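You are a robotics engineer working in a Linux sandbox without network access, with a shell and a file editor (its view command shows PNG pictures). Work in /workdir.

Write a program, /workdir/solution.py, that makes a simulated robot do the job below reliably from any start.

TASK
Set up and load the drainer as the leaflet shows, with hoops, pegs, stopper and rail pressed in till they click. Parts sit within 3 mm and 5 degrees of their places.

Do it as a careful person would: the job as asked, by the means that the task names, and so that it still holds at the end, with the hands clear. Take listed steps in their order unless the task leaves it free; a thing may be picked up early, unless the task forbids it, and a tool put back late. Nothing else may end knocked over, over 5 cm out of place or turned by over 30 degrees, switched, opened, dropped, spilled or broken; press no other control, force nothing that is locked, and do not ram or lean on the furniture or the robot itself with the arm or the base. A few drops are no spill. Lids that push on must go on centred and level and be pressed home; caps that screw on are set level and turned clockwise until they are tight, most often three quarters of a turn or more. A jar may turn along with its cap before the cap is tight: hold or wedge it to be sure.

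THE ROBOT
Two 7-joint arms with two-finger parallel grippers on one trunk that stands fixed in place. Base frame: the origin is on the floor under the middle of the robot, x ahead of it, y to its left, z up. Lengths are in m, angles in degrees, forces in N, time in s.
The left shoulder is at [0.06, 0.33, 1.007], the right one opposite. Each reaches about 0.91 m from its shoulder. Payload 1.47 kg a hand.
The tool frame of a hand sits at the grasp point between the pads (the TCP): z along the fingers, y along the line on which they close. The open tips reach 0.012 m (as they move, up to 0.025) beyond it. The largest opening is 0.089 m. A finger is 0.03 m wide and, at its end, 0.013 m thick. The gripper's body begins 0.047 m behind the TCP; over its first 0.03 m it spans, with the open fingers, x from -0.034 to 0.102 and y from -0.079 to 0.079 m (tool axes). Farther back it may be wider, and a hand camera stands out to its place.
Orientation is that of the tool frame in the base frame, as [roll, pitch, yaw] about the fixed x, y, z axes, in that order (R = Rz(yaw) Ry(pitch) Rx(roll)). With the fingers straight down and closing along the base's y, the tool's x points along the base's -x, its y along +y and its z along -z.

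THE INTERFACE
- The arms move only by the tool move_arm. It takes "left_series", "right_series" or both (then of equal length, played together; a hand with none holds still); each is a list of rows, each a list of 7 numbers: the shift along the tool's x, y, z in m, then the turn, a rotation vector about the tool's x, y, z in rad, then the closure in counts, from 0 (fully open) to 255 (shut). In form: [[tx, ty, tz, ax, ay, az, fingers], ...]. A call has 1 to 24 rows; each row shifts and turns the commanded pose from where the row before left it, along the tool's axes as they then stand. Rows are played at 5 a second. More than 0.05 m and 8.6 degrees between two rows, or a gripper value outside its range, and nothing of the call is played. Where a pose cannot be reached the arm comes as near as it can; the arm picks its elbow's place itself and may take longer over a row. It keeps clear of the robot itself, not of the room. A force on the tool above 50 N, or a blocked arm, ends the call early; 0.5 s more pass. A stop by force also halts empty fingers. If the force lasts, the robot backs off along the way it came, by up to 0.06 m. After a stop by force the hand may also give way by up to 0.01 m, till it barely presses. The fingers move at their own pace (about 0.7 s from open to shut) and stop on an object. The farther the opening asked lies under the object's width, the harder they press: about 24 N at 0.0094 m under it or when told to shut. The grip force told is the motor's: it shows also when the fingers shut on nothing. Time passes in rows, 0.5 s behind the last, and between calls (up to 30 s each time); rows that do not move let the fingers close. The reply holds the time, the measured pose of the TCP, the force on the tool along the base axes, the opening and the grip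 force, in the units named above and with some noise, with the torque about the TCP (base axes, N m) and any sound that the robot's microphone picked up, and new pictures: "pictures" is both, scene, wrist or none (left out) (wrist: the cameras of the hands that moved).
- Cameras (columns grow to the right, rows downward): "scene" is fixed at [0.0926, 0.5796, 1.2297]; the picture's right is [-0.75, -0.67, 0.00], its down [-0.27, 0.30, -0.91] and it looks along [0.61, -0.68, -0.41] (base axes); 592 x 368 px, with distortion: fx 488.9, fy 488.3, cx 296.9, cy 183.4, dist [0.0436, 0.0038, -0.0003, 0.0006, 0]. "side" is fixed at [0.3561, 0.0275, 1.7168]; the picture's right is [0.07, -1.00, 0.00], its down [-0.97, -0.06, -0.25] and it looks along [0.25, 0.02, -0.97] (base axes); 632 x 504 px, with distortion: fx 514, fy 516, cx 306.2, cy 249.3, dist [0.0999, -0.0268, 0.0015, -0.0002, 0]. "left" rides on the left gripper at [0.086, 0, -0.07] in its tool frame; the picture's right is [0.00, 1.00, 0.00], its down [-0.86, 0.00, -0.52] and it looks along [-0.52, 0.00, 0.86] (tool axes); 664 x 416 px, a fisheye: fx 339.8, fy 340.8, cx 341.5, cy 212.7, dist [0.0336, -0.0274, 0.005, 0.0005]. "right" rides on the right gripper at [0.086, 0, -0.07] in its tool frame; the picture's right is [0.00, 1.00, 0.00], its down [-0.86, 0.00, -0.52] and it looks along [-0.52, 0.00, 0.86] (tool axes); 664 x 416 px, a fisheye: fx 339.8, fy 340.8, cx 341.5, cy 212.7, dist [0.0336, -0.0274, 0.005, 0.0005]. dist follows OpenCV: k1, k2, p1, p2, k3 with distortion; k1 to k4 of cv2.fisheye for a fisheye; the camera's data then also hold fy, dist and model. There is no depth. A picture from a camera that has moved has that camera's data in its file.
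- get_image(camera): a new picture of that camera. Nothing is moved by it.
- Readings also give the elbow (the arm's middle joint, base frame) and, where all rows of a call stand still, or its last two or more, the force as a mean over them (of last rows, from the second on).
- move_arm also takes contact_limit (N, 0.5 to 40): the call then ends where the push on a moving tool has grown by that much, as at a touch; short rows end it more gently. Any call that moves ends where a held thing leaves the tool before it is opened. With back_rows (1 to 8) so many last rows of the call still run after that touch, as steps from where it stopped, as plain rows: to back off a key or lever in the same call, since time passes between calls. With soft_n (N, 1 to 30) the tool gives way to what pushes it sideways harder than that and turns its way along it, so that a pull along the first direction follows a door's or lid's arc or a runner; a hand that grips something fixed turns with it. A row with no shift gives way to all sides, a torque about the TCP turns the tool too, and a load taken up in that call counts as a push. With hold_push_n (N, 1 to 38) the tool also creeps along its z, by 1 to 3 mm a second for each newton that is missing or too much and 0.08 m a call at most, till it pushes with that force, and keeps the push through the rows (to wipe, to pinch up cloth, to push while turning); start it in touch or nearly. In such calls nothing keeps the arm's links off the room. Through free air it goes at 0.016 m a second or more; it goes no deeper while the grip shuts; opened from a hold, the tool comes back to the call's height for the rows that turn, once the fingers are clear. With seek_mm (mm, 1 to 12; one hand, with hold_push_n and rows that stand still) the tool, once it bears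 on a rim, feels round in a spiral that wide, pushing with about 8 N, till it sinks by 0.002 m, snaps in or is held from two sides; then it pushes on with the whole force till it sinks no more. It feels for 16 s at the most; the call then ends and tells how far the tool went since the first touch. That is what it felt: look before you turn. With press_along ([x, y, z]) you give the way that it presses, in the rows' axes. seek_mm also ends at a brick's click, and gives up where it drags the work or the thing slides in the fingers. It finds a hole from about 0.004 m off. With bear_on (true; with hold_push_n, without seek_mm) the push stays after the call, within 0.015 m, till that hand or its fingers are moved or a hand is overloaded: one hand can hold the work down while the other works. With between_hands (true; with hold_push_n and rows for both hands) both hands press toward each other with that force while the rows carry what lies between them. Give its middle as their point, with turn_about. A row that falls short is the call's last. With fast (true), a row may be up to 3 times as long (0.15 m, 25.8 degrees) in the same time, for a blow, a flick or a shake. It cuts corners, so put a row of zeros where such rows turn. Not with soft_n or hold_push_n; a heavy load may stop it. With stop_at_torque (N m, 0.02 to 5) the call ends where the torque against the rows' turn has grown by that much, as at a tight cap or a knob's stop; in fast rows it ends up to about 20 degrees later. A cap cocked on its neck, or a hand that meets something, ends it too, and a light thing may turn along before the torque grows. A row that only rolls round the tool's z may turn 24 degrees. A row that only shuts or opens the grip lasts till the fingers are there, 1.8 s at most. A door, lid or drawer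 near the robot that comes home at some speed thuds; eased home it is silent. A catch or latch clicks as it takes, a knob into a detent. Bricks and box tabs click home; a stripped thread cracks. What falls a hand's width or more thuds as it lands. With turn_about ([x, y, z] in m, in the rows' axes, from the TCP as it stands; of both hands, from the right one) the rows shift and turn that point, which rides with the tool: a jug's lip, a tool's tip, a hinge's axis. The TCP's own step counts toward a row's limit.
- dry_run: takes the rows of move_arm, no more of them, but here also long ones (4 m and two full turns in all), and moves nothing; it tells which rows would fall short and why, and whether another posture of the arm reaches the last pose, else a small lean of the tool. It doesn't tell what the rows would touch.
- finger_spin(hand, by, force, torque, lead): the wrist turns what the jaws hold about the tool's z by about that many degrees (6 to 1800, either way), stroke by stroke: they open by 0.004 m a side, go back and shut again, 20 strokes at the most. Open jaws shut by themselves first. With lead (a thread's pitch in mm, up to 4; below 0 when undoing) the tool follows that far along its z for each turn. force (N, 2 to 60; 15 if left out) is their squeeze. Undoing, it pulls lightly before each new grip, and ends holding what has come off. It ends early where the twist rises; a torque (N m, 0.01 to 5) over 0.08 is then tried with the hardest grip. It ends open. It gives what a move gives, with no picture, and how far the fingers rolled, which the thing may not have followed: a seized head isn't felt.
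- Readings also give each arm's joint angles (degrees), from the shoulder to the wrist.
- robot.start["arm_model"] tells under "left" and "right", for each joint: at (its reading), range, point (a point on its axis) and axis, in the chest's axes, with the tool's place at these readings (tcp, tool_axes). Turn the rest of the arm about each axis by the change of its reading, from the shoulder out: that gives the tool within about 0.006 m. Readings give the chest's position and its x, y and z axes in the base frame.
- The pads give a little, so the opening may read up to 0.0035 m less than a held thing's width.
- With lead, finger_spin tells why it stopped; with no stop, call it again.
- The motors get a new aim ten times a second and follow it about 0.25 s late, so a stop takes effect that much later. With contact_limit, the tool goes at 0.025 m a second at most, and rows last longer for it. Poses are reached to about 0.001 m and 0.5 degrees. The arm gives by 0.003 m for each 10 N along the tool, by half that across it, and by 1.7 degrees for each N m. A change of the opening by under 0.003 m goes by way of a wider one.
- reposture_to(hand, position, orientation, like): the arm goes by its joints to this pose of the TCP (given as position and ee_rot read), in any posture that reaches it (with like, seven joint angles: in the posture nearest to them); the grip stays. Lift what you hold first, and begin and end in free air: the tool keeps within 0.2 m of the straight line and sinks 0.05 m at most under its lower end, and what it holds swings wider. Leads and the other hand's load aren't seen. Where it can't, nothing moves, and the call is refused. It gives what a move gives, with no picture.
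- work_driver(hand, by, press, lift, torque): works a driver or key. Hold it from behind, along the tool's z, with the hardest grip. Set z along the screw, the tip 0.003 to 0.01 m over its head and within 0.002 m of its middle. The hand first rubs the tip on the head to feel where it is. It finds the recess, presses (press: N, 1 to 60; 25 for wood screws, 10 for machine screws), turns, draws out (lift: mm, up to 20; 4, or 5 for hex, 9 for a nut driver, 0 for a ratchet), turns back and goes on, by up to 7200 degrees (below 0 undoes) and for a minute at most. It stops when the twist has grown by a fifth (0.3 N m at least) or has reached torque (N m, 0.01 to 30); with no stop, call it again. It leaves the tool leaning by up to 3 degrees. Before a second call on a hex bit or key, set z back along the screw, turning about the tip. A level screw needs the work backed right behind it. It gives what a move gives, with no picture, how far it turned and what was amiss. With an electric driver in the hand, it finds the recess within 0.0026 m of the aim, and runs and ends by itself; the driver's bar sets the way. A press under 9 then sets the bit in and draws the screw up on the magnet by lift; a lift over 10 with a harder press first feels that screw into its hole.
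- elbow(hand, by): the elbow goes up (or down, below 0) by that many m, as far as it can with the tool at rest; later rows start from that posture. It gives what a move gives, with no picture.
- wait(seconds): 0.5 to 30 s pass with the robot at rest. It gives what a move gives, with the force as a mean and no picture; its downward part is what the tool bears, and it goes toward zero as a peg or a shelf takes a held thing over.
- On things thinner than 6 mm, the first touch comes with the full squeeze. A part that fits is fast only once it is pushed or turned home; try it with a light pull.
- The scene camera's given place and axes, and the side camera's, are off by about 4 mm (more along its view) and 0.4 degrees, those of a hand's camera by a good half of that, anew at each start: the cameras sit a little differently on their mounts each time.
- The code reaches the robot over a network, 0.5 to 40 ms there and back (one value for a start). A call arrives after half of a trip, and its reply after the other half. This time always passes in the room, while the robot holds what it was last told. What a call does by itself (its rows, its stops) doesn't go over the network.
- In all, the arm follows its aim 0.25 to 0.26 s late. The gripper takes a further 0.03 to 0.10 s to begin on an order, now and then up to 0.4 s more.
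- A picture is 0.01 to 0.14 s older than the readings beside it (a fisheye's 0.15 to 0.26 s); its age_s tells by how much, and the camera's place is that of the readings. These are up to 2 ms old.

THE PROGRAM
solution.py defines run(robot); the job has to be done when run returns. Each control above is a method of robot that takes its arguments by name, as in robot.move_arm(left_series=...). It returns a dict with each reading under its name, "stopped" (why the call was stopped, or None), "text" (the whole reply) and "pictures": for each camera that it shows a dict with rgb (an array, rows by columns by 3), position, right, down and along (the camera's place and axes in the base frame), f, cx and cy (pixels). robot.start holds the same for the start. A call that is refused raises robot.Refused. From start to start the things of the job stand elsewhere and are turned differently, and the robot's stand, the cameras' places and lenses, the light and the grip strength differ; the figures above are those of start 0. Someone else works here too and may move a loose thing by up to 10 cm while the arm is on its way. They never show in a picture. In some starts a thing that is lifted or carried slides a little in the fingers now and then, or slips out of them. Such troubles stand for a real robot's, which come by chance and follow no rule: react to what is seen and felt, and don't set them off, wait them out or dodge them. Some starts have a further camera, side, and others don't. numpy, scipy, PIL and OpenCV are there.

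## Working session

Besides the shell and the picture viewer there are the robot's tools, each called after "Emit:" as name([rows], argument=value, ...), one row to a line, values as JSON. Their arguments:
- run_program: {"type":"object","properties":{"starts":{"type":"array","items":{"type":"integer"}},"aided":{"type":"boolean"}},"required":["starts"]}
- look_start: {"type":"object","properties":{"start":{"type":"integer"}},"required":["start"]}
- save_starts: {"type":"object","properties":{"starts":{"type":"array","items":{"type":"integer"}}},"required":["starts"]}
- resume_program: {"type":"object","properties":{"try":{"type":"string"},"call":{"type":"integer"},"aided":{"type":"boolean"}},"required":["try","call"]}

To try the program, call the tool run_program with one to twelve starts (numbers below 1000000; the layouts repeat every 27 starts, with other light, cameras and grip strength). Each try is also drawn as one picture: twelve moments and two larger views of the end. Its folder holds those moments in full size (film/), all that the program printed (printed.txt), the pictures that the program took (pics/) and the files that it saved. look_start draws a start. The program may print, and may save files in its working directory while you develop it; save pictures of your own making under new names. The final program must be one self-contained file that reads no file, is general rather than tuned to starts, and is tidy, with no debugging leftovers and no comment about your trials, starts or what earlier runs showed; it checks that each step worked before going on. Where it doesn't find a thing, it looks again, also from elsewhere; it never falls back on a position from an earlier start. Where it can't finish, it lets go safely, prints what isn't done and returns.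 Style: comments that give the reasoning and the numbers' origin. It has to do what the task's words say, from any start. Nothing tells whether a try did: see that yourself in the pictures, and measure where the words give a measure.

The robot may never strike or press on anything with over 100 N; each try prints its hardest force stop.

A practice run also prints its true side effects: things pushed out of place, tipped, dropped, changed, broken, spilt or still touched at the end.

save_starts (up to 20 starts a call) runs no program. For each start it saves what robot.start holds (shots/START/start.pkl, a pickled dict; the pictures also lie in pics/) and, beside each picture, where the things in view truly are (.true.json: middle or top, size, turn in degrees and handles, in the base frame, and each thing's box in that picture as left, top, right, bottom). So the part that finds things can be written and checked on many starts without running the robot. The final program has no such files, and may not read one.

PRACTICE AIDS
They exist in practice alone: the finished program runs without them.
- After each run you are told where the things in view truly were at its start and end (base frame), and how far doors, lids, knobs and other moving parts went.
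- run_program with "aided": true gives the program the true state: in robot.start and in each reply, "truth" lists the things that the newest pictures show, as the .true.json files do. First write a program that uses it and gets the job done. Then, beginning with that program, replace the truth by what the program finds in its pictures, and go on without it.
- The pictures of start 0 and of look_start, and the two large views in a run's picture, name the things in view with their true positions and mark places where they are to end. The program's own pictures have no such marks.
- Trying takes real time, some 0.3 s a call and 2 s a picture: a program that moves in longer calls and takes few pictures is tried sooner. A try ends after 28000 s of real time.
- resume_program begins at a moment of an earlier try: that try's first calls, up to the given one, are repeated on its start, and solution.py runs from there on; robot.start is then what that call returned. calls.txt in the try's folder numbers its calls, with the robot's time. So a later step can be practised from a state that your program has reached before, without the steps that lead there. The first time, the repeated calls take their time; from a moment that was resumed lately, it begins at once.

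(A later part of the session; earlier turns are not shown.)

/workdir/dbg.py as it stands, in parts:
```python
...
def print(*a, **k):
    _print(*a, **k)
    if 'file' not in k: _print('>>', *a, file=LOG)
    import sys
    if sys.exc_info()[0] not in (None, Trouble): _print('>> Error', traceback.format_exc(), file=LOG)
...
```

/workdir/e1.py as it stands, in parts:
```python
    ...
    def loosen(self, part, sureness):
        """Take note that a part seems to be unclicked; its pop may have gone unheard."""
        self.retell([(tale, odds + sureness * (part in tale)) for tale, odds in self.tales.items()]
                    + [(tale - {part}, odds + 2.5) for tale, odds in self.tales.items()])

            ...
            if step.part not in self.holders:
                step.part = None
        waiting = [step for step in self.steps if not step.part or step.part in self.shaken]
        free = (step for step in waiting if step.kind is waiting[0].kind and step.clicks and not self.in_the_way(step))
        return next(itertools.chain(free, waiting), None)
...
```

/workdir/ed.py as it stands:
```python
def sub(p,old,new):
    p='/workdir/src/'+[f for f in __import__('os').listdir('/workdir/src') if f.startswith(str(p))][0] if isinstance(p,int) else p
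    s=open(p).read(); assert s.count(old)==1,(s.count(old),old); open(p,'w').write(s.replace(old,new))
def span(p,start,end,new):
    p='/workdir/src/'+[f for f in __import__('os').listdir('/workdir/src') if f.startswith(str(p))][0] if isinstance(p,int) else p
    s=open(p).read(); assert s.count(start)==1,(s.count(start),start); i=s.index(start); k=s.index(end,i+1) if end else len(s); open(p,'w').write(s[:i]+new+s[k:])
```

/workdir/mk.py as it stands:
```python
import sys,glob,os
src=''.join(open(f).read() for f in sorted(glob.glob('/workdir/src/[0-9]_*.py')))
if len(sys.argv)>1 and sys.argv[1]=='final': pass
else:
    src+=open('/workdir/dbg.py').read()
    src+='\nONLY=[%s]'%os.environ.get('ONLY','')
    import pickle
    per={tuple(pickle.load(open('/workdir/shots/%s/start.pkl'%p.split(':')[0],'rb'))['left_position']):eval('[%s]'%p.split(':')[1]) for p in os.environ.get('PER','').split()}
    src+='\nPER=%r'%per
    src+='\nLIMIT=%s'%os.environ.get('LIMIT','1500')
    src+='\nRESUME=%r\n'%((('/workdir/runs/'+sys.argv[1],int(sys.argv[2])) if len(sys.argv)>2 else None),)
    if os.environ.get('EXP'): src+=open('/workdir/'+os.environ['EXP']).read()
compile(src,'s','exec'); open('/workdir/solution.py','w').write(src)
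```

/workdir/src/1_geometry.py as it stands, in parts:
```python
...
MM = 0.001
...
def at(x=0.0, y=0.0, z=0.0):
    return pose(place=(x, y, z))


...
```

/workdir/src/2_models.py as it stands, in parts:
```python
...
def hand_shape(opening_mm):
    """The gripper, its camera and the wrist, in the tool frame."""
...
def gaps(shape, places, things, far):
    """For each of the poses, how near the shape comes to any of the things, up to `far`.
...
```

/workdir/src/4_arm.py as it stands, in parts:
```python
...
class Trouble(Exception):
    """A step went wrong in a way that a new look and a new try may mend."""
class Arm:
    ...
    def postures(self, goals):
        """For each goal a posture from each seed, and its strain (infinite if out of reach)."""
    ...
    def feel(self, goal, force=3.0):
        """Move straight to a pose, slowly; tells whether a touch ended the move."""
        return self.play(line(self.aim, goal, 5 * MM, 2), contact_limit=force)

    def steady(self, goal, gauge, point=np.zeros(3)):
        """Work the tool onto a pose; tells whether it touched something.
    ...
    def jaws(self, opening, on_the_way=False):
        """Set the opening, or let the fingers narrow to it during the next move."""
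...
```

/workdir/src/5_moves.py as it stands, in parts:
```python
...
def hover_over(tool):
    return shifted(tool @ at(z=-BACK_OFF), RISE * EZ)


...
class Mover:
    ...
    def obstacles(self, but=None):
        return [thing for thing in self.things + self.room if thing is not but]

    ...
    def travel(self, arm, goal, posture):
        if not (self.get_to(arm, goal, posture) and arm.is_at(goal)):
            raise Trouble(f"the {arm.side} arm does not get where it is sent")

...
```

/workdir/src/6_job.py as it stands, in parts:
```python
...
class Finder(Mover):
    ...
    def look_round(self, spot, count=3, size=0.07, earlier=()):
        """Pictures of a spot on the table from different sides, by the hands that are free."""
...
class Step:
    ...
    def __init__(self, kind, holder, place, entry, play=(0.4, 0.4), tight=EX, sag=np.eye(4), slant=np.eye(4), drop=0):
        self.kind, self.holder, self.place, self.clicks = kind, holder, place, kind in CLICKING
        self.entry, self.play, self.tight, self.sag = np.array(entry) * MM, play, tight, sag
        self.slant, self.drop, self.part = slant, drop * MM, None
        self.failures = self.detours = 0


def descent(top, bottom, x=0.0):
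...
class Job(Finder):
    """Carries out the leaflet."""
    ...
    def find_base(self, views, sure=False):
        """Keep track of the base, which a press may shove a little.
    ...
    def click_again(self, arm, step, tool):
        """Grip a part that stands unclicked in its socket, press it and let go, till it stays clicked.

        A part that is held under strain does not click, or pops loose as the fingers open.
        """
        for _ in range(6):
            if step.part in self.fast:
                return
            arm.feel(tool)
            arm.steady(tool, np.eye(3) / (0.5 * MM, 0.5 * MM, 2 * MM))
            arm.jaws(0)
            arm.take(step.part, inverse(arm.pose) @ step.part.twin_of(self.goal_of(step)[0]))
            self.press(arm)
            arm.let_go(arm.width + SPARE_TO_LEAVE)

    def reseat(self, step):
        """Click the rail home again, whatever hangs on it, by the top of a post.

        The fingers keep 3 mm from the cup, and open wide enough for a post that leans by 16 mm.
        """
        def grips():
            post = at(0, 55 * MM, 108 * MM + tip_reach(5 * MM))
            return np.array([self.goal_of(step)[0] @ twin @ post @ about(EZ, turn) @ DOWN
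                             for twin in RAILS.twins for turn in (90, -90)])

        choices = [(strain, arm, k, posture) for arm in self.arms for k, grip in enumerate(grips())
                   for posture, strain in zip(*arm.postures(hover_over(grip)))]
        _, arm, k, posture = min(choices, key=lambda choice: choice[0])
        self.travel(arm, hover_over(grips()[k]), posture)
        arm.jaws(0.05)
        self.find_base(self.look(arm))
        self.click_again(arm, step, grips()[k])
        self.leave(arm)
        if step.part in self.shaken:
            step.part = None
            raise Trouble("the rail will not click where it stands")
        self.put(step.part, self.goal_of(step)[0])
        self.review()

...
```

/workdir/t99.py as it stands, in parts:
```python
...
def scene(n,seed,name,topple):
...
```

```bash
cd /workdir && cat src/5_moves.py
```

```text
# ---------------------------------------------------------------- planning and moving

DOWN = about(EX, 180)       # fingers down, camera on the far side
BACK_OFF, RISE = 0.025, 0.045   # the hand leaves a grip along its fingers, then upward
SPARE_TO_TAKE, SPARE_TO_LEAVE = (12 * MM, 7 * MM), 7 * MM    # opening beyond the part's width
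GRAZE = -2 * MM             # the last of a way is felt, so an overlap that small does no harm
HEADROOM = 0.06             # a hand that holds something keeps that much higher
# How far the finger tips reach past the gripped point, and what a shallow grip costs.
DEPTHS = [(12 * MM, 0), (9 * MM, 0.1), (6 * MM, 0.3), (4 * MM, 0.6), (3 * MM, 0.9), (2 * MM, 1.4), (1 * MM, 2)]


def hover_over(tool):
    return shifted(tool @ at(z=-BACK_OFF), RISE * EZ)


def aimed(eyes, target, headings):
    """Camera poses at the eyes that look at the target; the picture's top points to the heading."""
    along = unit(np.asarray(target) - eyes)
    right = unit(np.cross(along, spin(np.radians(headings)[..., None] * EZ)[..., 0]))
    return pose(np.stack(np.broadcast_arrays(right, np.cross(along, right), along), -1), eyes)


def unlike(views, target):
    """A dislike of the directions from which a target has been seen: one view tells little of depth."""
    seen = unit(np.array([view.camera[:3, 3] for view in views]).reshape(-1, 3) - target)
    return lambda rays: 3 * np.sum((rays @ seen.T) ** 4, 1)


def effort(a, b):
    """What it costs to go from one posture to another; a quarter turn of one joint costs 0.4."""
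    return 0.16 * np.sum((a - b) ** 2, -1)


Grip = collections.namedtuple("Grip", "arm hold width spare depth cost posture")   # hold: the thing in the tool frame


class Mover:
    """Moves the two arms among the things that are known."""

    def __init__(self, robot):
        self.robot, self.board = robot, None
        self.arms = [Arm(robot, side, self.listen) for side in ("left", "right")]
        self.things, self.room = [], []
        self.holders = {}                       # thing -> what it has been put into
        # A tale is a set of parts that may be the clicked ones. The odds against it are a logarithm: 3 is 20 to 1.
        self.tales = {frozenset(): 0}
        self.setbacks, self.dice = 0, np.random.default_rng(0)      # failures of the step in hand
        self.blocked = []                       # grips on the way to which the hand met something

    @property
    def fast(self):
        """The parts that are clicked in every likely tale."""
        return frozenset.intersection(*(tale for tale, odds in self.tales.items() if odds < 1.5))

    @property
    def shaken(self):
        """The parts that stand in their sockets, but may not be clicked."""
        return {part for part in self.holders if part.kind in CLICKING} - self.fast

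    def retell(self, tales):
        """Go on with these (tale, odds), counted from the likeliest; the far-fetched ones are dropped."""
        tales = sorted(tales, key=lambda pair: -pair[1])
        if tales:
            self.tales = {tale: odds - tales[-1][1] for tale, odds in tales if odds < tales[-1][1] + 12}

    def listen(self, reply):
        """A snap is a part going home, most likely a held one; a pop is one coming loose.

        The sound does not tell which part made it, so every reading of it is kept till later sounds settle that.
        """
        heard = " ".join(text for text in reply["text"].splitlines() if text.startswith("heard"))
        for sound in re.findall("snap|pop", heard):
            held = [arm.load for arm in self.arms]
            self.retell((tale ^ {part}, odds + remote + 3 * (sound == "snap" and part not in held))
                        for part, remote in self.suspects().items() for tale, odds in self.tales.items()
                        if (part in tale) == (sound == "pop"))

    def loosen(self, part, sureness):
        """Take note that a part seems to be unclicked, at these odds; its pop may have gone unheard."""
        self.retell([(tale, odds + sureness * (part in tale)) for tale, odds in self.tales.items()]
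                    + [(tale - {part}, odds + 2.5) for tale, odds in self.tales.items()])

    def suspects(self):
        """For each part that clicks, the odds against a hand having just pushed it, itself or through loose things.

        Within 6 mm, about the doubt in where hand and part are, it may well have; farther off, hardly.
        """
        parts = [thing for thing in self.things if thing.kind in CLICKING]
        fixed = [self.board, *(part for part in parts if part in self.holders)]
        loose = [thing for thing in self.things if thing.kind is not TRAY and thing not in fixed]
        pushers = [(arm.shape, arm.trail) for arm in self.arms]
        for pusher in pushers:
            for thing in [t for t in loose if gaps(*pusher, [t], 6 * MM).min() < 6 * MM]:
                loose.remove(thing)
                pushers.append((thing.shape, thing.pose[None]))
        distances = {part: min(gaps(*pusher, [part], 0.2).min() for pusher in pushers) for part in parts}
        return {part: 0 if distance < 6 * MM else 3 + distance / 0.02 for part, distance in distances.items()}

    def other(self, arm):
        return self.arms[arm is self.arms[0]]

    def leeway(self, arm, joints):
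        """How near the other arm this one may come on a way from the posture: if it is too near, hardly nearer."""
        return min(arm.distance_to(self.other(arm), joints) - 0.01, 0)

    def dither(self, costs):
        """Blur the costs of a choice, so that what has failed twice is not chosen again and again."""
        return costs + 0.5 * max(self.setbacks - 1, 0) * self.dice.random(costs.shape)

    def obstacles(self, but=None):
        return [thing for thing in self.things + self.room if thing is not but]

    def route(self, arm, start, joints, goal, posture, hand, load=None, hold=None, slants=(0, 0)):
        """The lowest way up, across and down that is clear: its poses and postures, or None.

        On the way across the tool turns as it would if every joint went evenly
        to its new angle. That takes the way round that the joints' ranges allow.
        High up the arm reaches less far, so it may have to climb, after 7 cm, or come down at a slant.
        """
        step, turn, margin = (0.03, 6, 0.014) if load else (0.04, 7.5, 0.022)
        turns = arm.forward(np.linspace(joints, posture, 21))[0]
        count = int(max(apart(start, goal)[0] / step, 20 * apart(turns[:-1], turns[1:])[1].max() / turn)) + 2
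        direct = pose(arm.forward(np.linspace(joints, posture, count))[0][:, :3, :3],
                      np.linspace(start[:3, 3], goal[:3, 3], count))
        direct[0], direct[-1] = start, goal
        obstacles = self.obstacles(load)
        for lift in (0, 0.02, 0.04, 0.06, 0.08, 0.10, 0.125, 0.15, 0.18, 0.22, 0.26):
            across = direct.copy()
            across[:, 2, 3] = np.maximum(direct[:, 2, 3], direct[:, 2, 3].min() + lift)
            knee = shifted(start, min((across[0] - start)[2, 3], 0.07 if slants[0] else 1) * EZ)
            across[:, 0, 3] -= np.linspace(*slants * (across[[0, -1]] - [knee, goal])[:, 2, 3], count)
            climb, descent = line(knee, across[0], step, turn)[:-1], line(across[-1], goal, step, turn)
            exposed = np.concatenate([climb, across, descent] if slants[1] else [climb, across])
            # A slant ends at the goal, where a grip is planned with only 8 mm of room.
            needed = np.minimum(margin, 8 * MM + apart(exposed, goal)[0] / 4) if slants[1] else margin
            if np.any(gaps(hand, exposed, obstacles, margin) < needed):
                continue
            if load and np.any(gaps(load.shape, exposed @ hold, obstacles, margin) < needed):
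                continue
            # The repeated poses at both corners keep the lagging arm from cutting them.
            path = np.concatenate([line(start, knee, step, turn), climb, across, across[-1:], descent])
            track = arm.track(path, joints)
            if len(track) < len(path):
                late = len(path) - len(track) < len(descent) + count / 2
                more = (slants[0], 0.7) if late else (0.7, slants[1])
                if not lift or more == slants:
                    return None
                return self.route(arm, start, joints, goal, posture, hand, load, hold, more)
            if self.other(arm).load and arm.distance_to(self.other(arm), track) < self.leeway(arm, joints):
                continue
            forearm = arm.balls(track)[:, :len(arm.FOREARM)].reshape(-1, 3)
            if all(t.shape.nearest(apply(inverse(t.pose), forearm), 0.08) >= 0.08 for t in obstacles):
                return path, track
        return None

    def make_way(self, arm, track):
        """Send the other arm away if this one would come within 3 cm of it."""
        if arm.distance_to(self.other(arm), track) < 0.03 and not self.other(arm).load:
            self.park(self.other(arm))

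    def follow_route(self, arm, path, track):
        self.make_way(arm, track)
        arm.move(path)

    def rest_pose(self, arm):
        """Before its own shoulder, well above the table and out of the other arm's way."""
        return at(0.42, np.sign(arm.pivots[0, 1]) * 0.42, 1.05) @ about(EY, -15) @ DOWN

    def way_for(self, arm, start, joints, goal, posture):
        """A route for the hand as it is now, with whatever it holds."""
        return self.route(arm, start, joints, goal, posture, arm.shape, arm.load, arm.hold)

    def park(self, arm):
        rest = self.rest_pose(arm)
        postures, strains = arm.postures(rest)
        way = self.way_for(arm, arm.pose, arm.joints, rest, postures[np.argmin(strains)])
        if way and arm.distance_to(self.other(arm), way[1]) > 0:
            arm.move(way[0])
        else:
            self.withdraw(arm)
            arm.reposture(rest, postures[np.argmin(strains)])

    def withdraw(self, arm):
        """Up and back toward the arm's place of rest, as far as it gets without turning the tool."""
        back, ways = pose(arm.aim[:3, :3], self.rest_pose(arm)[:3, 3]), []
        partner, obstacles = self.other(arm), self.obstacles(arm.load)
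        bodies = [(arm.shape, np.eye(4))] + ([(arm.load.shape, arm.hold)] if arm.load else [])
        leeway = self.leeway(arm, arm.joints)
        for height in np.array([1.0, 0.97, 0.94, 0.91, 0.88, 0]) + HEADROOM * bool(arm.load):
            raised = shifted(arm.aim, max(height - arm.aim[2, 3], 0) * EZ)
            if not ways or all(gaps(shape, line(raised, back) @ hold, obstacles, 0.02).min() >= 0.02
                               for shape, hold in bodies):
                path = np.concatenate([line(arm.aim, raised), [raised], line(raised, back)])
                track = itertools.takewhile(lambda joints: arm.distance_to(partner, joints) > leeway,
                                            arm.track(path, arm.joints))
                ways.append([arm.aim, *path[:len(list(track))]])
        way = min(ways, key=lambda way: round(apart(way[-1], back)[0], 2))
        if apart(arm.aim, way[-1])[0] > 0.02:
            arm.play(np.array(way[1:]))

    def gates(self, arm, goal, posture):
        """Where a hand can set out from to reach a pose in about the given posture: (pose, joints).

        Rows cannot set the elbow. If it is wrong where the arm stands, the arm
        must first move by its joints, which it may do only well above the table.
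        """
        way = self.way_for(arm, arm.pose, arm.joints, goal, posture)
        if way and np.degrees(np.abs(way[1][-1] - posture)).max() < 25:
            yield arm.pose, arm.joints
        shoulder, partner = arm.pivots[0], self.other(arm)
        outward = shoulder + 0.48 * unit((goal[:3, 3] - shoulder) * (1, 1, 0))
        for x, y, _ in (outward, self.rest_pose(arm)[:3, 3], goal[:3, 3]):
            gate, joints = pose(goal[:3, :3], (x, y, max(goal[2, 3], 1.05 + HEADROOM * bool(arm.load)))), posture
            for station in line(goal, gate):
                joints = arm.solve(station, joints, 4)[0]
            if (np.isfinite(arm.strain(joints)) and not (partner.load and arm.distance_to(partner, joints) < 0.06)
                    and self.way_for(arm, gate, joints, goal, posture)):
                yield gate, joints

    def get_to(self, arm, goal, posture):
        """Bring a hand to a pose, in about the given posture; tells whether there was a way."""
        for gate, joints in self.gates(arm, goal, posture):
            if gate is not arm.pose:
                self.withdraw(arm)
                self.make_way(arm, np.linspace(arm.joints, joints, 20))
                if not arm.reposture(gate, joints):
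                    continue
            way = self.way_for(arm, arm.pose, arm.joints, goal, posture)
            if way:
                self.follow_route(arm, *way)
                return True
        return False

    def travel(self, arm, goal, posture):
        if not (self.get_to(arm, goal, posture) and arm.is_at(goal)):
            raise Trouble(f"the {arm.side} arm does not get where it is sent")

    def clearance(self, tool, width, spare, thing):
        """How near the hand comes to other things at a grip: open on the way there, shut above it."""
        rises = np.array([0, 0.02, 0.045, 0.08])[:, None] * EZ
        way_in = np.concatenate([[tool @ at(z=-BACK_OFF / 2)], shifted(tool @ at(z=-BACK_OFF), rises)])
        obstacles, least = self.obstacles(thing), 8 * MM
        for opening, places in ((width + spare, tool[None]), (width, shifted(tool, rises)), (width + spare, way_in)):
            if least > GRAZE:
                least = min(least, gaps(hand_shape(round(opening / MM)), places, obstacles, max(least, MM)).min())
        return least

    def plan(self, thing, goals, lift, extra=0.0, room=1 * MM):
        """The best grip with which one arm can carry a thing to one of the goals, or None.

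        lift is the offset from a goal at which the carrying ends; extra is a cost for each goal;
        room is the least gap between the hand and other things. Reach is worked out for all grips
        at once, the slower collision checks only for those that may still beat the best so far.
        """
        if not len(goals):
            return None
        kind, options = thing.kind, []
        nominal = kind.frames @ at(z=-0.015)
        for arm in self.arms:
            first, before = arm.postures(thing.pose @ nominal)
            last, after = arm.postures(goals[:, None] @ nominal)
            costs = before[:, :, None] + after[:, :, None] + effort(first[:, :, None], last[:, :, None])
            costs = costs.reshape(*costs.shape[:2], -1)
            least = self.dither(costs.min(-1)) + kind.costs + np.reshape(extra, (-1, 1))
            for k, g in np.argwhere(np.isfinite(least)):
                i, j = divmod(np.argmin(costs[k, g]), len(arm.SEEDS))
                options.append((least[k, g], arm, goals[k], g, first[g, i], last[k, g, j]))
        known = {}

        def squeeze(tool, width, spare):
            """What it costs to bring the hand that close to things."""
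            key = (tool.round(4) + 0.0).tobytes(), width, spare
            if key not in known:
                tried = any(apart(tool, other)[0] < 0.01 and abs(tool[:3, 1] @ other[:3, 1]) > 0.93
                            for other in self.blocked)
                gap = -np.inf if tried else self.clearance(tool, width, spare, thing)
                known[key] = 1.5 * (1 - gap / (8 * MM)) ** 2 if gap > room else np.inf
            return known[key]

        best, failures = None, 0
        for cost, arm, goal, g, first, last in sorted(options, key=lambda option: option[0]):
            bound, choice, width = best.cost - 0.05 if best else np.inf, None, kind.widths[g]
            if cost >= bound or failures > 25:
                break
            variants = itertools.product(kind.asides, DEPTHS, enumerate(SPARE_TO_TAKE))
            for aside, (depth, shallow), (narrow, spare) in variants:
                hold = at(x=aside, z=tip_reach(width) - depth) @ inverse(kind.frames[g])
                total = cost + shallow + 0.4 * narrow + 0.6 * bool(aside)
                if total < bound:
                    total += squeeze(thing.pose @ inverse(hold), width, spare)
                if total < bound:
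                    total += squeeze(goal @ inverse(hold), width, SPARE_TO_LEAVE)
                if total < bound and all(hand_shape(round((width + s) / MM)).nearest(apply(hold, kind.shape.points), MM)
                                         >= MM for s in (spare, SPARE_TO_LEAVE)):
                    bound, choice = total, Grip(arm, hold, width, spare, depth, total, None)
            if choice:
                tool = thing.pose @ inverse(choice.hold)
                first = arm.solve(tool, first, 6)[0]
                approach = arm.follow(line(tool, hover_over(tool)), first)
                # The way to the grip is nearly always open, so it is worked out only after a setback.
                if (approach is not None
                        and self.carriage(arm, tool, first, thing, choice.hold, width, goal, last, lift)
                        and (not self.setbacks or any(self.gates(arm, hover_over(tool), approach[-1])))):
                    best = choice._replace(posture=approach[-1])
                else:
                    failures += 1
        return best

    def carriage(self, arm, tool, joints, thing, hold, width, goal, posture, lift):
        """The route of a held thing to its place above the goal, if the arm can also finish from there."""
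        final = goal @ inverse(hold)
        above = shifted(final, lift)
        way = self.route(arm, tool, joints, above, arm.solve(above, posture, 8)[0],
                         hand_shape(round(width / MM)), thing, hold)
        down_and_away = np.concatenate([line(above, final), line(final, hover_over(final))])
        return way if way and arm.follow(down_and_away, way[1][-1]) is not None else None

    def carry(self, arm, goals, lift):
        """Carry what the arm holds to above the easiest of the goals, by rows alone if it can; gives that goal."""
        finals = goals @ inverse(arm.hold)
        postures, strains = arm.postures(finals)
        costs = strains + effort(postures, arm.joints)
        least, choice = np.inf, None
        for k, seed in zip(*np.unravel_index(np.argsort(costs, None), costs.shape)):
            if costs[k, seed] >= least:
                break
            gap = self.clearance(finals[k], arm.width, SPARE_TO_LEAVE, arm.load)
            total = costs[k, seed] + 1.5 * (1 - gap / (8 * MM)) ** 2
            if gap > GRAZE and total < least:
                way = self.carriage(arm, arm.pose, arm.joints, arm.load, arm.hold, arm.width,
                                    goals[k], postures[k, seed], lift)
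                if total + 3 * (not way) < least:
                    least, choice = total + 3 * (not way), (k, seed, way)
        if not choice:
            raise Trouble(f"there is no way to carry the {arm.load.kind.name}")
        k, seed, way = choice
        above = shifted(finals[k], lift)
        if way:
            self.follow_route(arm, *way)
        if not arm.is_at(above):
            self.travel(arm, above, arm.solve(above, postures[k, seed], 8)[0])
        return goals[k]

    def hands(self):
        return [(arm.shape, arm.pose) for arm in self.arms]

    def vantage(self, arm, points, but, dislike):
        """The best pose from which an arm's camera sees the points: (cost, tool, posture).

        dislike gives a cost for each direction in which the camera may stand.
        """
        target = points.mean(0)
        ways = [(about(EZ, heading) @ about(EY, slope))[:3, 2]
                for heading in range(0, 360, 15) for slope in (20, 40, 55, 70, 80)]
        eyes = target + np.concatenate([np.array(ways) * distance for distance in (0.24, 0.30, 0.38)])
        tools = aimed(eyes[:, None], target, np.arange(0, 360, 45)).reshape(-1, 4, 4) @ inverse(arm.mount)
        tools = tools[tools[:, 2, 2] < -0.3]
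        postures, strains = arm.postures(tools)
        costs = 0.5 * strains + effort(postures, arm.joints) + 0.4      # 0.4: for moving at all
        postures = np.vstack([arm.joints, postures[np.arange(len(tools)), costs.argmin(1)]])
        tools, costs = np.concatenate([[arm.pose], tools]), self.dither(np.r_[0, costs.min(1)])
        rays = (tools @ arm.mount)[:, :3, 3] - target
        costs += (np.linalg.norm(rays, axis=1) / 0.27) ** 2 + dislike(unit(rays))
        partner = self.other(arm)
        blockers = [(t.shape, t.pose) for t in self.obstacles(but)]
        alike = [(t.shape, t.pose) for t in self.things if but and t is not but and t.kind.colour == but.kind.colour]
        best, failures = (np.inf, None, None), 0
        for i in np.argsort(costs):
            if costs[i] >= best[0] or failures > 40:
                break
            if partner.load and arm.distance_to(partner, postures[i]) < 0.025:
                continue
            if gaps(arm.shape, tools[i:i + 1], self.obstacles(), 0.03)[0] < 0.03:
                continue
            sight = Sight(arm, tools[i], [(arm.shape, tools[i]), (partner.shape, partner.pose)])
            # Edges are faint before a background of their own colour.
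            behind = 2.5 * points - 1.5 * sight.camera[:3, 3]
            plain = sight.shows(points, blockers) * (0.6 + 0.4 * sight.shows(behind, alike))
            total = costs[i] + 7 * (1 - np.mean(plain))
            if total < best[0]:
                if i == 0 or any(self.gates(arm, tools[i], postures[i])):
                    best = (total, tools[i], postures[i])
                else:
                    failures += 1
        return best

    def face(self, arms, points, but, dislike):
        """Bring the best placed of the arms to its vantage; gives that arm, or None."""
        for _ in range(2):      # the robot may leave the elbow elsewhere than it was asked to
            (cost, tool, posture), arm = min(((self.vantage(arm, points, but, dislike), arm) for arm in arms),
                                             key=lambda choice: choice[0][0])
            if np.isfinite(cost) and (apart(arm.pose, tool)[0] < MM or self.get_to(arm, tool, posture)):
                return arm
        return None

    def look(self, *arms):
        """A picture from each of the arms. A still row first: a picture is up to 0.26 s old."""
        reply = self.robot.move_arm(pictures="wrist", **{a.side + "_series": [[0] * 6 + [a.closure]] for a in arms})
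        for arm in self.arms:
            arm.read(reply)
        self.listen(reply)
        return [View(reply["pictures"][arm.side]["rgb"], arm, self.hands()) for arm in arms]
```

View /workdir/runs/069_start243/film.png

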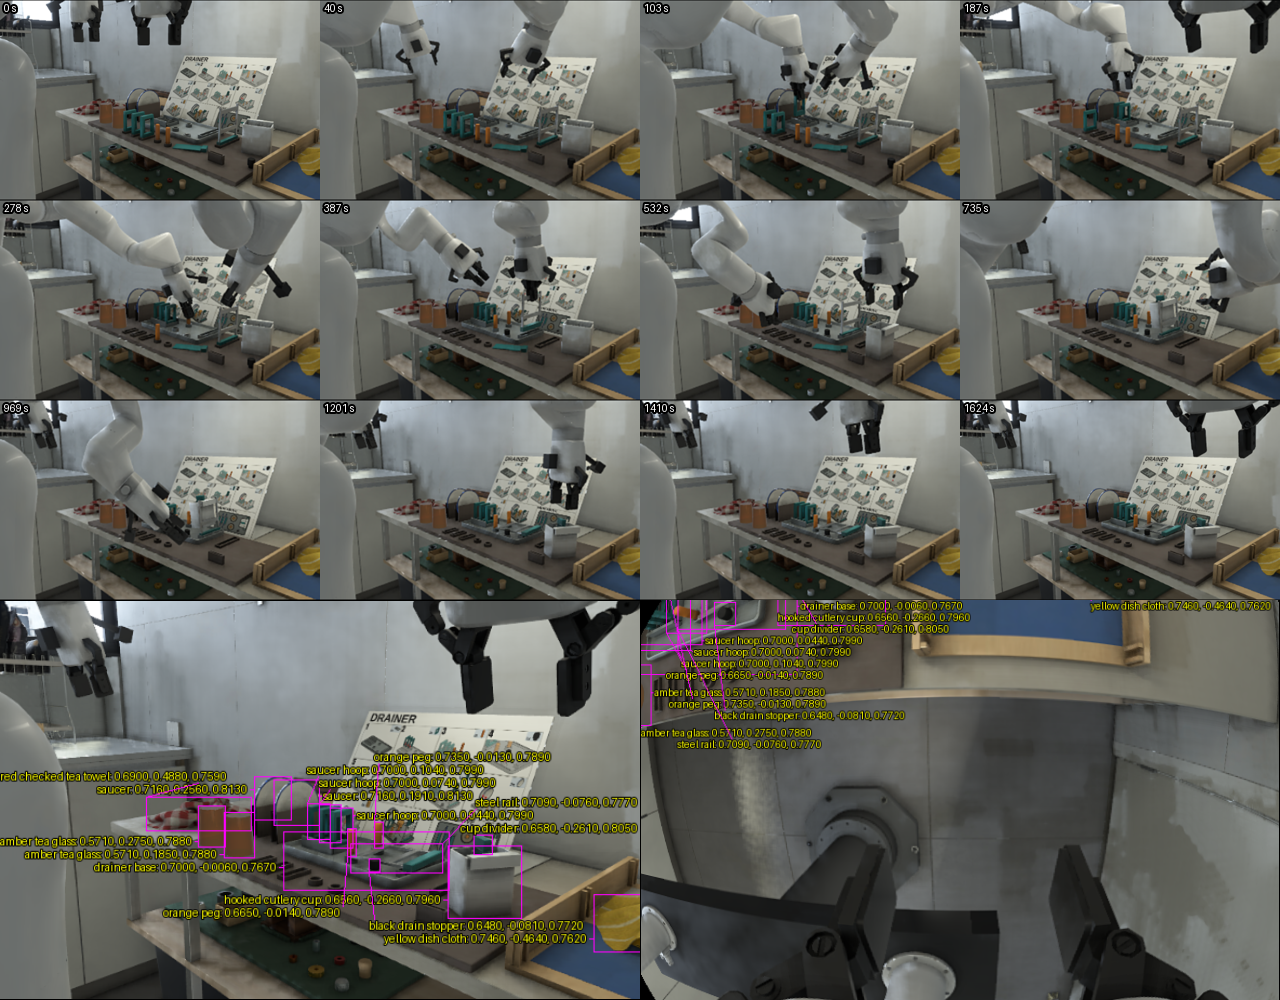

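View /workdir/runs/069_start241/film.png

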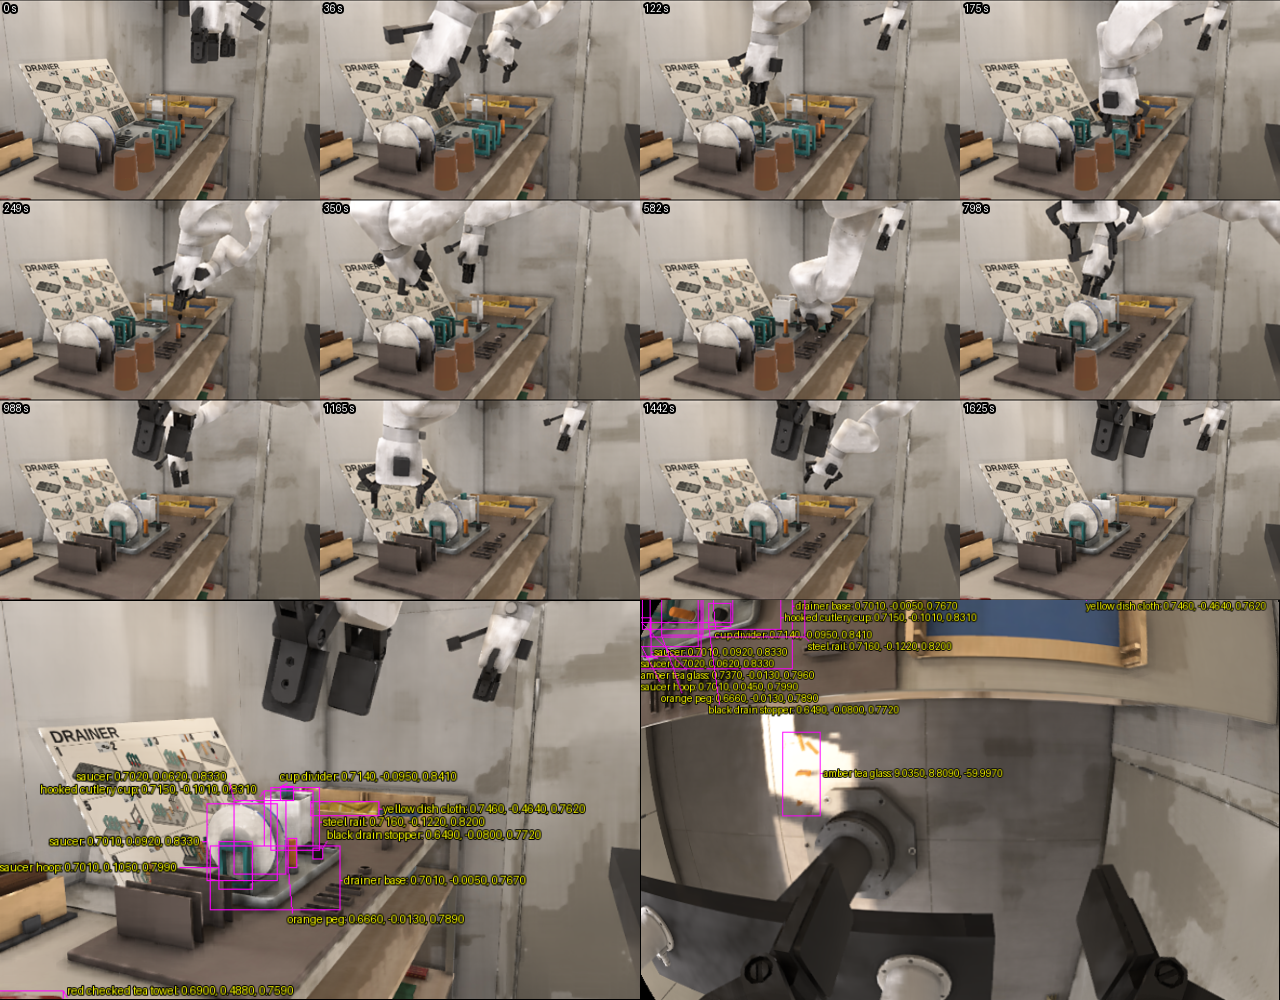

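```bash
cd /workdir && export OMP_NUM_THREADS=1 OPENBLAS_NUM_THREADS=1 && cp -r src src_bak_v5 && python3 - <<'E'
from ed import *
sub(6,'''        A part that is held under strain does not click, or pops loose as the fingers open.
        """
        for _ in range(6):
            if step.part in self.fast:
                return
            arm.feel(tool)
            arm.steady(tool, np.eye(3) / (0.5 * MM, 0.5 * MM, 2 * MM))
''','''        A part that is held under strain does not click, or pops loose as the fingers open. Its seat
        is known only to a millimetre or so, so the later grips are set that much to either side.
        """
        for aside in (0, 0, 0, 0.7, -0.7, 1.4, -1.4):
            if step.part in self.fast:
                return
            grip = tool @ at(y=aside * MM)
            arm.feel(grip)
            arm.steady(grip, np.eye(3) / (0.5 * MM, 0.5 * MM, 2 * MM))
''')
sub(6,'''        The fingers keep 3 mm from the cup, and open wide enough for a post that leans by 16 mm.
        """
''','''        The fingers keep 3 mm from the cup, and open wide enough for a post that leans by 16 mm.
        Taking the cup off a loose rail may topple it, so that is left till four such attempts have failed.
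        """
''')
sub(6,'''        choices = [(strain, arm, k, posture) for arm in self.arms for k, grip in enumerate(grips())
                   for posture, strain in zip(*arm.postures(hover_over(grip)))]
''','''        # What has been tried in vain counts as a very awkward posture, so that another grip gets its turn.
        choices = [(strain + 3 * step.in_vain.count(k), arm, k, posture)
                   for arm in self.arms for k, grip in enumerate(grips())
                   for posture, strain in zip(*arm.postures(hover_over(grip)))]
''')
sub(6,'''        self.travel(arm, hover_over(grips()[k]), posture)
        arm.jaws(0.05)
''','''        step.in_vain.append(k)
        self.travel(arm, hover_over(grips()[k]), posture)
        arm.jaws(0.05)
''')
sub(6,'''            step.part = None
            raise Trouble("the rail will not click where it stands")
''','''            if len(step.in_vain) < 4:
                self.find_base(self.look_round(step.part.middle))
            else:
                step.part, step.in_vain = None, []
            raise Trouble("the rail will not click where it stands")
        step.in_vain = []
''')
sub(6,'''        self.failures = self.detours = 0
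''','''        self.failures = self.detours = 0
        self.in_vain = []       # the grips by which the part has not clicked again
''')
E
cat > t112.py <<'E'
import t99
from t99 import *
for n in (0,15):
    j,t=scene(n,1,'glass',False); s=j.steps[6]; j.loosen(s.part,20)
    j.find_base=lambda *a,**k:None; j.look_round=lambda *a,**k:[]
    def ca(arm,step,tool):
        print(n,arm.side,step.in_vain,tool[:3,3].round(3),tool[:3,0].round(1),'gap %.1f'%(1e3*gaps(hand_shape(50),tool[None],[o for o in j.obstacles(step.part)],0.02)[0]))
        if n==0 and len(step.in_vain)==1: Job.click_again(j,arm,step,tool); j.loosen(s.part,20)
    j.click_again=ca
    for _ in range(4):
        try: j.reseat(s)
        except Trouble as e: print('  ',e,s.part is not None)
E
timeout 45 python3 -u t112.py; awk 'length>120' src/*.py; python3 mk.py final
```

```text
0 right [3] [ 0.66 -0.12  0.89] [1. 0. 0.] gap 3.0
Traceback (most recent call last):
  File "/workdir/t112.py", line 11, in <module>
    try: j.reseat(s)
         ~~~~~~~~^^^
  File "sol", line 2027, in reseat
  File "/workdir/t112.py", line 8, in ca
    if n==0 and len(step.in_vain)==1: Job.click_again(j,arm,step,tool); j.loosen(s.part,20)
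                                      ~~~~~~~~~~~~~~~^^^^^^^^^^^^^^^^^
  File "sol", line 2002, in click_again
  File "sol", line 1022, in jaws
  File "sol", line 945, in command
  File "/workdir/sim.py", line 44, in move_arm
    a.width=s.w if r[6]==255 else 0.0888-0.000349*r[6]
            ^^^
AttributeError: 'Fake' object has no attribute 'w'
```

```bash
cd /workdir && export OMP_NUM_THREADS=1 OPENBLAS_NUM_THREADS=1 && sed -i 's/j.find_base=lambda/j.robot.w=0.005; j.find_base=lambda/; s/for n in (0,15)/for n in (int(sys.argv[1]),)/' t112.py && (timeout 30 python3 -u t112.py 15 > /tmp/b.txt 2>&1 & timeout 30 python3 -u t112.py 0; wait; cat /tmp/b.txt); cp solution.py final_v6.py; diff final_v5.py solution.py | grep -c '^[<>]'
```

```text
0 right [3] [ 0.66 -0.12  0.89] [1. 0. 0.] gap 3.0
   the rail will not click where it stands True
0 right [3, 2] [ 0.66 -0.12  0.89] [-1.  0.  0.] gap 3.0
   the rail will not click where it stands True
0 right [3, 2, 3] [ 0.66 -0.12  0.89] [1. 0. 0.] gap 3.0
   the rail will not click where it stands True
0 right [3, 2, 3, 2] [ 0.66 -0.12  0.89] [-1.  0.  0.] gap 3.0
   the rail will not click where it stands False
15 right [3] [ 0.66 -0.07  0.89] [1. 0. 0.] gap 3.0
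   the rail will not click where it stands True
15 right [3, 2] [ 0.66 -0.07  0.89] [-1.  0.  0.] gap 3.0
   the rail will not click where it stands True
15 right [3, 2, 3] [ 0.66 -0.07  0.89] [1. 0. 0.] gap 3.0
   the rail will not click where it stands True
15 right [3, 2, 3, 2] [ 0.66 -0.07  0.89] [-1.  0.  0.] gap 3.0
   the rail will not click where it stands False
23
```

Emit:
run_program(starts=[270,268,244,245])

```text
start 270: the program ran to its end; ended at 807 s after 424 calls; force stops 0; side effects: none; picture: runs/070_start270/film.png
truly, at the start (base frame, m): drainer base middle [0.701, -0.005, 0.767], turned -90.0 degrees; hooked cutlery cup middle [0.711, -0.283, 0.796], turned 17.0 degrees; cup divider middle [0.593, -0.141, 0.756], turned 25.0 degrees; saucer middle [0.716, 0.191, 0.813], turned -90.0 degrees; saucer middle [0.716, 0.256, 0.813], turned -90.0 degrees; amber tea glass middle [0.571, 0.185, 0.788], turned -90.0 degrees; amber tea glass middle [0.571, 0.275, 0.788], turned -90.0 degrees; saucer hoop middle [0.561, 0.105, 0.791], turned -90.0 degrees; saucer hoop middle [0.561, 0.06, 0.791], turned -90.0 degrees; saucer hoop middle [0.561, 0.015, 0.791], turned -90.0 degrees; orange peg middle [0.561, -0.035, 0.781], turned -90.0 degrees; orange peg middle [0.561, -0.08, 0.781], turned -90.0 degrees; black drain stopper middle [0.607, -0.322, 0.764], turned 60.0 degrees; steel rail middle [0.711, -0.19, 0.812], turned -90.0 degrees; brown parts board middle [0.656, -0.005, 0.778], turned -90.0 degrees
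truly, at the end (base frame, m): drainer base middle [0.701, -0.005, 0.767], turned -90.0 degrees; hooked cutlery cup middle [0.716, -0.101, 0.831], turned -90.0 degrees; cup divider middle [0.716, -0.094, 0.841], turned 91.0 degrees; saucer middle [0.701, 0.091, 0.833], turned -8.0 degrees; saucer middle [0.701, 0.061, 0.833], turned -13.0 degrees; amber tea glass middle [0.737, -0.013, 0.796], turned -107.0 degrees; amber tea glass middle [0.667, -0.013, 0.796], turned -104.0 degrees; saucer hoop middle [0.701, 0.045, 0.799], turned -89.0 degrees; saucer hoop middle [0.701, 0.075, 0.799], turned -90.0 degrees; saucer hoop middle [0.701, 0.105, 0.799], turned -90.0 degrees; orange peg middle [0.666, -0.013, 0.789], turned -90.0 degrees; orange peg middle [0.736, -0.013, 0.789], turned -60.0 degrees; black drain stopper middle [0.649, -0.08, 0.772], turned 90.0 degrees; steel rail middle [0.716, -0.122, 0.82], turned -90.0 degrees; red checked tea towel middle [0.69, 0.488, 0.759]; yellow dish cloth middle [0.746, -0.464, 0.762]
divider: the divider has unclicked a part
The drainer is set up and loaded.

start 268: the program ran to its end; ended at 961 s after 483 calls; force stops 0; side effects: none; picture: runs/070_start268/film.png
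truly, at the start (base frame, m): drainer base middle [0.701, -0.005, 0.767], turned -90.0 degrees; hooked cutlery cup middle [0.746, -0.27, 0.796], turned 22.0 degrees; cup divider middle [0.57, -0.193, 0.756], turned 108.0 degrees; saucer middle [0.716, 0.191, 0.813], turned -90.0 degrees; saucer middle [0.716, 0.256, 0.813], turned -90.0 degrees; amber tea glass middle [0.571, 0.185, 0.788], turned -90.0 degrees; amber tea glass middle [0.571, 0.275, 0.788], turned -90.0 degrees; saucer hoop middle [0.561, 0.105, 0.791], turned -90.0 degrees; saucer hoop middle [0.561, 0.06, 0.791], turned -90.0 degrees; saucer hoop middle [0.561, 0.015, 0.791], turned -90.0 degrees; orange peg middle [0.561, -0.035, 0.781], turned -90.0 degrees; orange peg middle [0.561, -0.08, 0.781], turned -90.0 degrees; black drain stopper middle [0.64, -0.279, 0.764], turned -112.0 degrees; steel rail middle [0.711, -0.19, 0.812], turned -90.0 degrees; brown parts board middle [0.656, -0.005, 0.778], turned -90.0 degrees
truly, at the end (base frame, m): drainer base middle [0.7, -0.005, 0.767], turned -90.0 degrees; hooked cutlery cup middle [0.716, -0.101, 0.831], turned -90.0 degrees; cup divider middle [0.716, -0.094, 0.841], turned 90.0 degrees; saucer middle [0.7, 0.092, 0.833], turned -7.0 degrees; saucer middle [0.7, 0.061, 0.833], turned -10.0 degrees; amber tea glass middle [0.735, -0.012, 0.796], turned -120.0 degrees; amber tea glass middle [0.665, -0.014, 0.796], turned -120.0 degrees; saucer hoop middle [0.7, 0.045, 0.799], turned -89.0 degrees; saucer hoop middle [0.7, 0.075, 0.799], turned -90.0 degrees; saucer hoop middle [0.7, 0.105, 0.799], turned -89.0 degrees; orange peg middle [0.666, -0.013, 0.789], turned -89.0 degrees; orange peg middle [0.736, -0.013, 0.789], turned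 -60.0 degrees; black drain stopper middle [0.649, -0.08, 0.772], turned -80.0 degrees; steel rail middle [0.716, -0.122, 0.82], turned -90.0 degrees; red checked tea towel middle [0.69, 0.488, 0.759]; yellow dish cloth middle [0.746, -0.464, 0.762]
divider: the divider has unclicked a part
glass: the glass does not sit in its place
The drainer is set up and loaded.

start 244: the program ran to its end; ended at 641 s after 350 calls; force stops 0; side effects: none; picture: runs/070_start244/film.png
truly, at the start (base frame, m): drainer base middle [0.701, -0.105, 0.767], turned -90.0 degrees; hooked cutlery cup middle [0.745, -0.389, 0.796], turned 143.0 degrees; cup divider middle [0.566, -0.303, 0.756], turned 86.0 degrees; saucer middle [0.716, 0.091, 0.813], turned -90.0 degrees; saucer middle [0.716, 0.156, 0.813], turned -90.0 degrees; amber tea glass middle [0.571, 0.085, 0.788], turned -90.0 degrees; amber tea glass middle [0.571, 0.175, 0.788], turned -90.0 degrees; saucer hoop middle [0.561, 0.005, 0.791], turned -90.0 degrees; saucer hoop middle [0.561, -0.04, 0.791], turned -90.0 degrees; saucer hoop middle [0.561, -0.085, 0.791], turned -90.0 degrees; orange peg middle [0.561, -0.135, 0.781], turned -90.0 degrees; orange peg middle [0.561, -0.18, 0.781], turned -90.0 degrees; black drain stopper middle [0.615, -0.371, 0.764], turned 114.0 degrees; steel rail middle [0.711, -0.29, 0.812], turned -90.0 degrees
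truly, at the end (base frame, m): drainer base middle [0.701, -0.105, 0.767], turned -90.0 degrees; hooked cutlery cup middle [0.716, -0.201, 0.831], turned -90.0 degrees; cup divider middle [0.716, -0.195, 0.841], turned 89.0 degrees; saucer middle [0.701, -0.008, 0.833], turned -171.0 degrees; saucer middle [0.701, -0.038, 0.833], turned -176.0 degrees; amber tea glass middle [0.737, -0.113, 0.796], turned -120.0 degrees; amber tea glass middle [0.666, -0.112, 0.796], turned -89.0 degrees; saucer hoop middle [0.701, -0.025, 0.799], turned -90.0 degrees; saucer hoop middle [0.701, -0.055, 0.799], turned -90.0 degrees; saucer hoop middle [0.701, 0.005, 0.799], turned -90.0 degrees; orange peg middle [0.736, -0.113, 0.789], turned -120.0 degrees; orange peg middle [0.666, -0.113, 0.789], turned -87.0 degrees; black drain stopper middle [0.649, -0.18, 0.772], turned 144.0 degrees; steel rail middle [0.716, -0.222, 0.82], turned -90.0 degrees; red checked tea towel middle [0.69, 0.388, 0.759]
The drainer is set up and loaded.

start 245: the program ran to its end; ended at 696 s after 361 calls; force stops 0; side effects: none; picture: runs/070_start245/film.png
truly, at the start (base frame, m): drainer base middle [0.701, 0.045, 0.767], turned -90.0 degrees; hooked cutlery cup middle [0.686, -0.226, 0.796], turned 32.0 degrees; cup divider middle [0.597, -0.166, 0.756], turned -177.0 degrees; saucer middle [0.716, 0.241, 0.813], turned -90.0 degrees; saucer middle [0.716, 0.306, 0.813], turned -89.0 degrees; amber tea glass middle [0.571, 0.235, 0.788], turned -90.0 degrees; amber tea glass middle [0.571, 0.325, 0.788], turned -90.0 degrees; saucer hoop middle [0.561, 0.155, 0.791], turned -90.0 degrees; saucer hoop middle [0.561, 0.11, 0.791], turned -90.0 degrees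; saucer hoop middle [0.561, 0.065, 0.791], turned -90.0 degrees; orange peg middle [0.561, 0.015, 0.781], turned -90.0 degrees; orange peg middle [0.561, -0.03, 0.781], turned -90.0 degrees; black drain stopper middle [0.635, 0.203, 0.764], turned -173.0 degrees; steel rail middle [0.711, -0.14, 0.812], turned -90.0 degrees; brown parts board middle [0.656, 0.045, 0.778], turned -90.0 degrees
truly, at the end (base frame, m): drainer base middle [0.701, 0.045, 0.767], turned -90.0 degrees; hooked cutlery cup middle [0.715, -0.051, 0.831], turned -90.0 degrees; cup divider middle [0.715, -0.044, 0.841], turned 90.0 degrees; saucer middle [0.701, 0.142, 0.833], turned -91.0 degrees; saucer middle [0.701, 0.111, 0.833], turned -86.0 degrees; amber tea glass middle [0.735, 0.036, 0.796], turned -89.0 degrees; amber tea glass middle [0.666, 0.037, 0.796], turned -120.0 degrees; saucer hoop middle [0.701, 0.095, 0.799], turned -90.0 degrees; saucer hoop middle [0.701, 0.125, 0.799], turned -90.0 degrees; saucer hoop middle [0.701, 0.155, 0.799], turned -90.0 degrees; orange peg middle [0.666, 0.037, 0.789], turned -90.0 degrees; orange peg middle [0.736, 0.037, 0.789], turned -58.0 degrees; black drain stopper middle [0.649, -0.03, 0.772], turned 157.0 degrees; steel rail middle [0.716, -0.072, 0.82], turned -90.0 degrees; red checked tea towel middle [0.69, 0.538, 0.759]; yellow dish cloth middle [0.746, -0.414, 0.762]
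stopper: the right arm does not get where it is sent
The drainer is set up and loaded.
```

```bash
cd /workdir && cmp solution.py final_v6.py && cmp solution.py runs/070_start245/solution.py && echo "solution.py is the version last run"
```

```text
solution.py is the version last run
```

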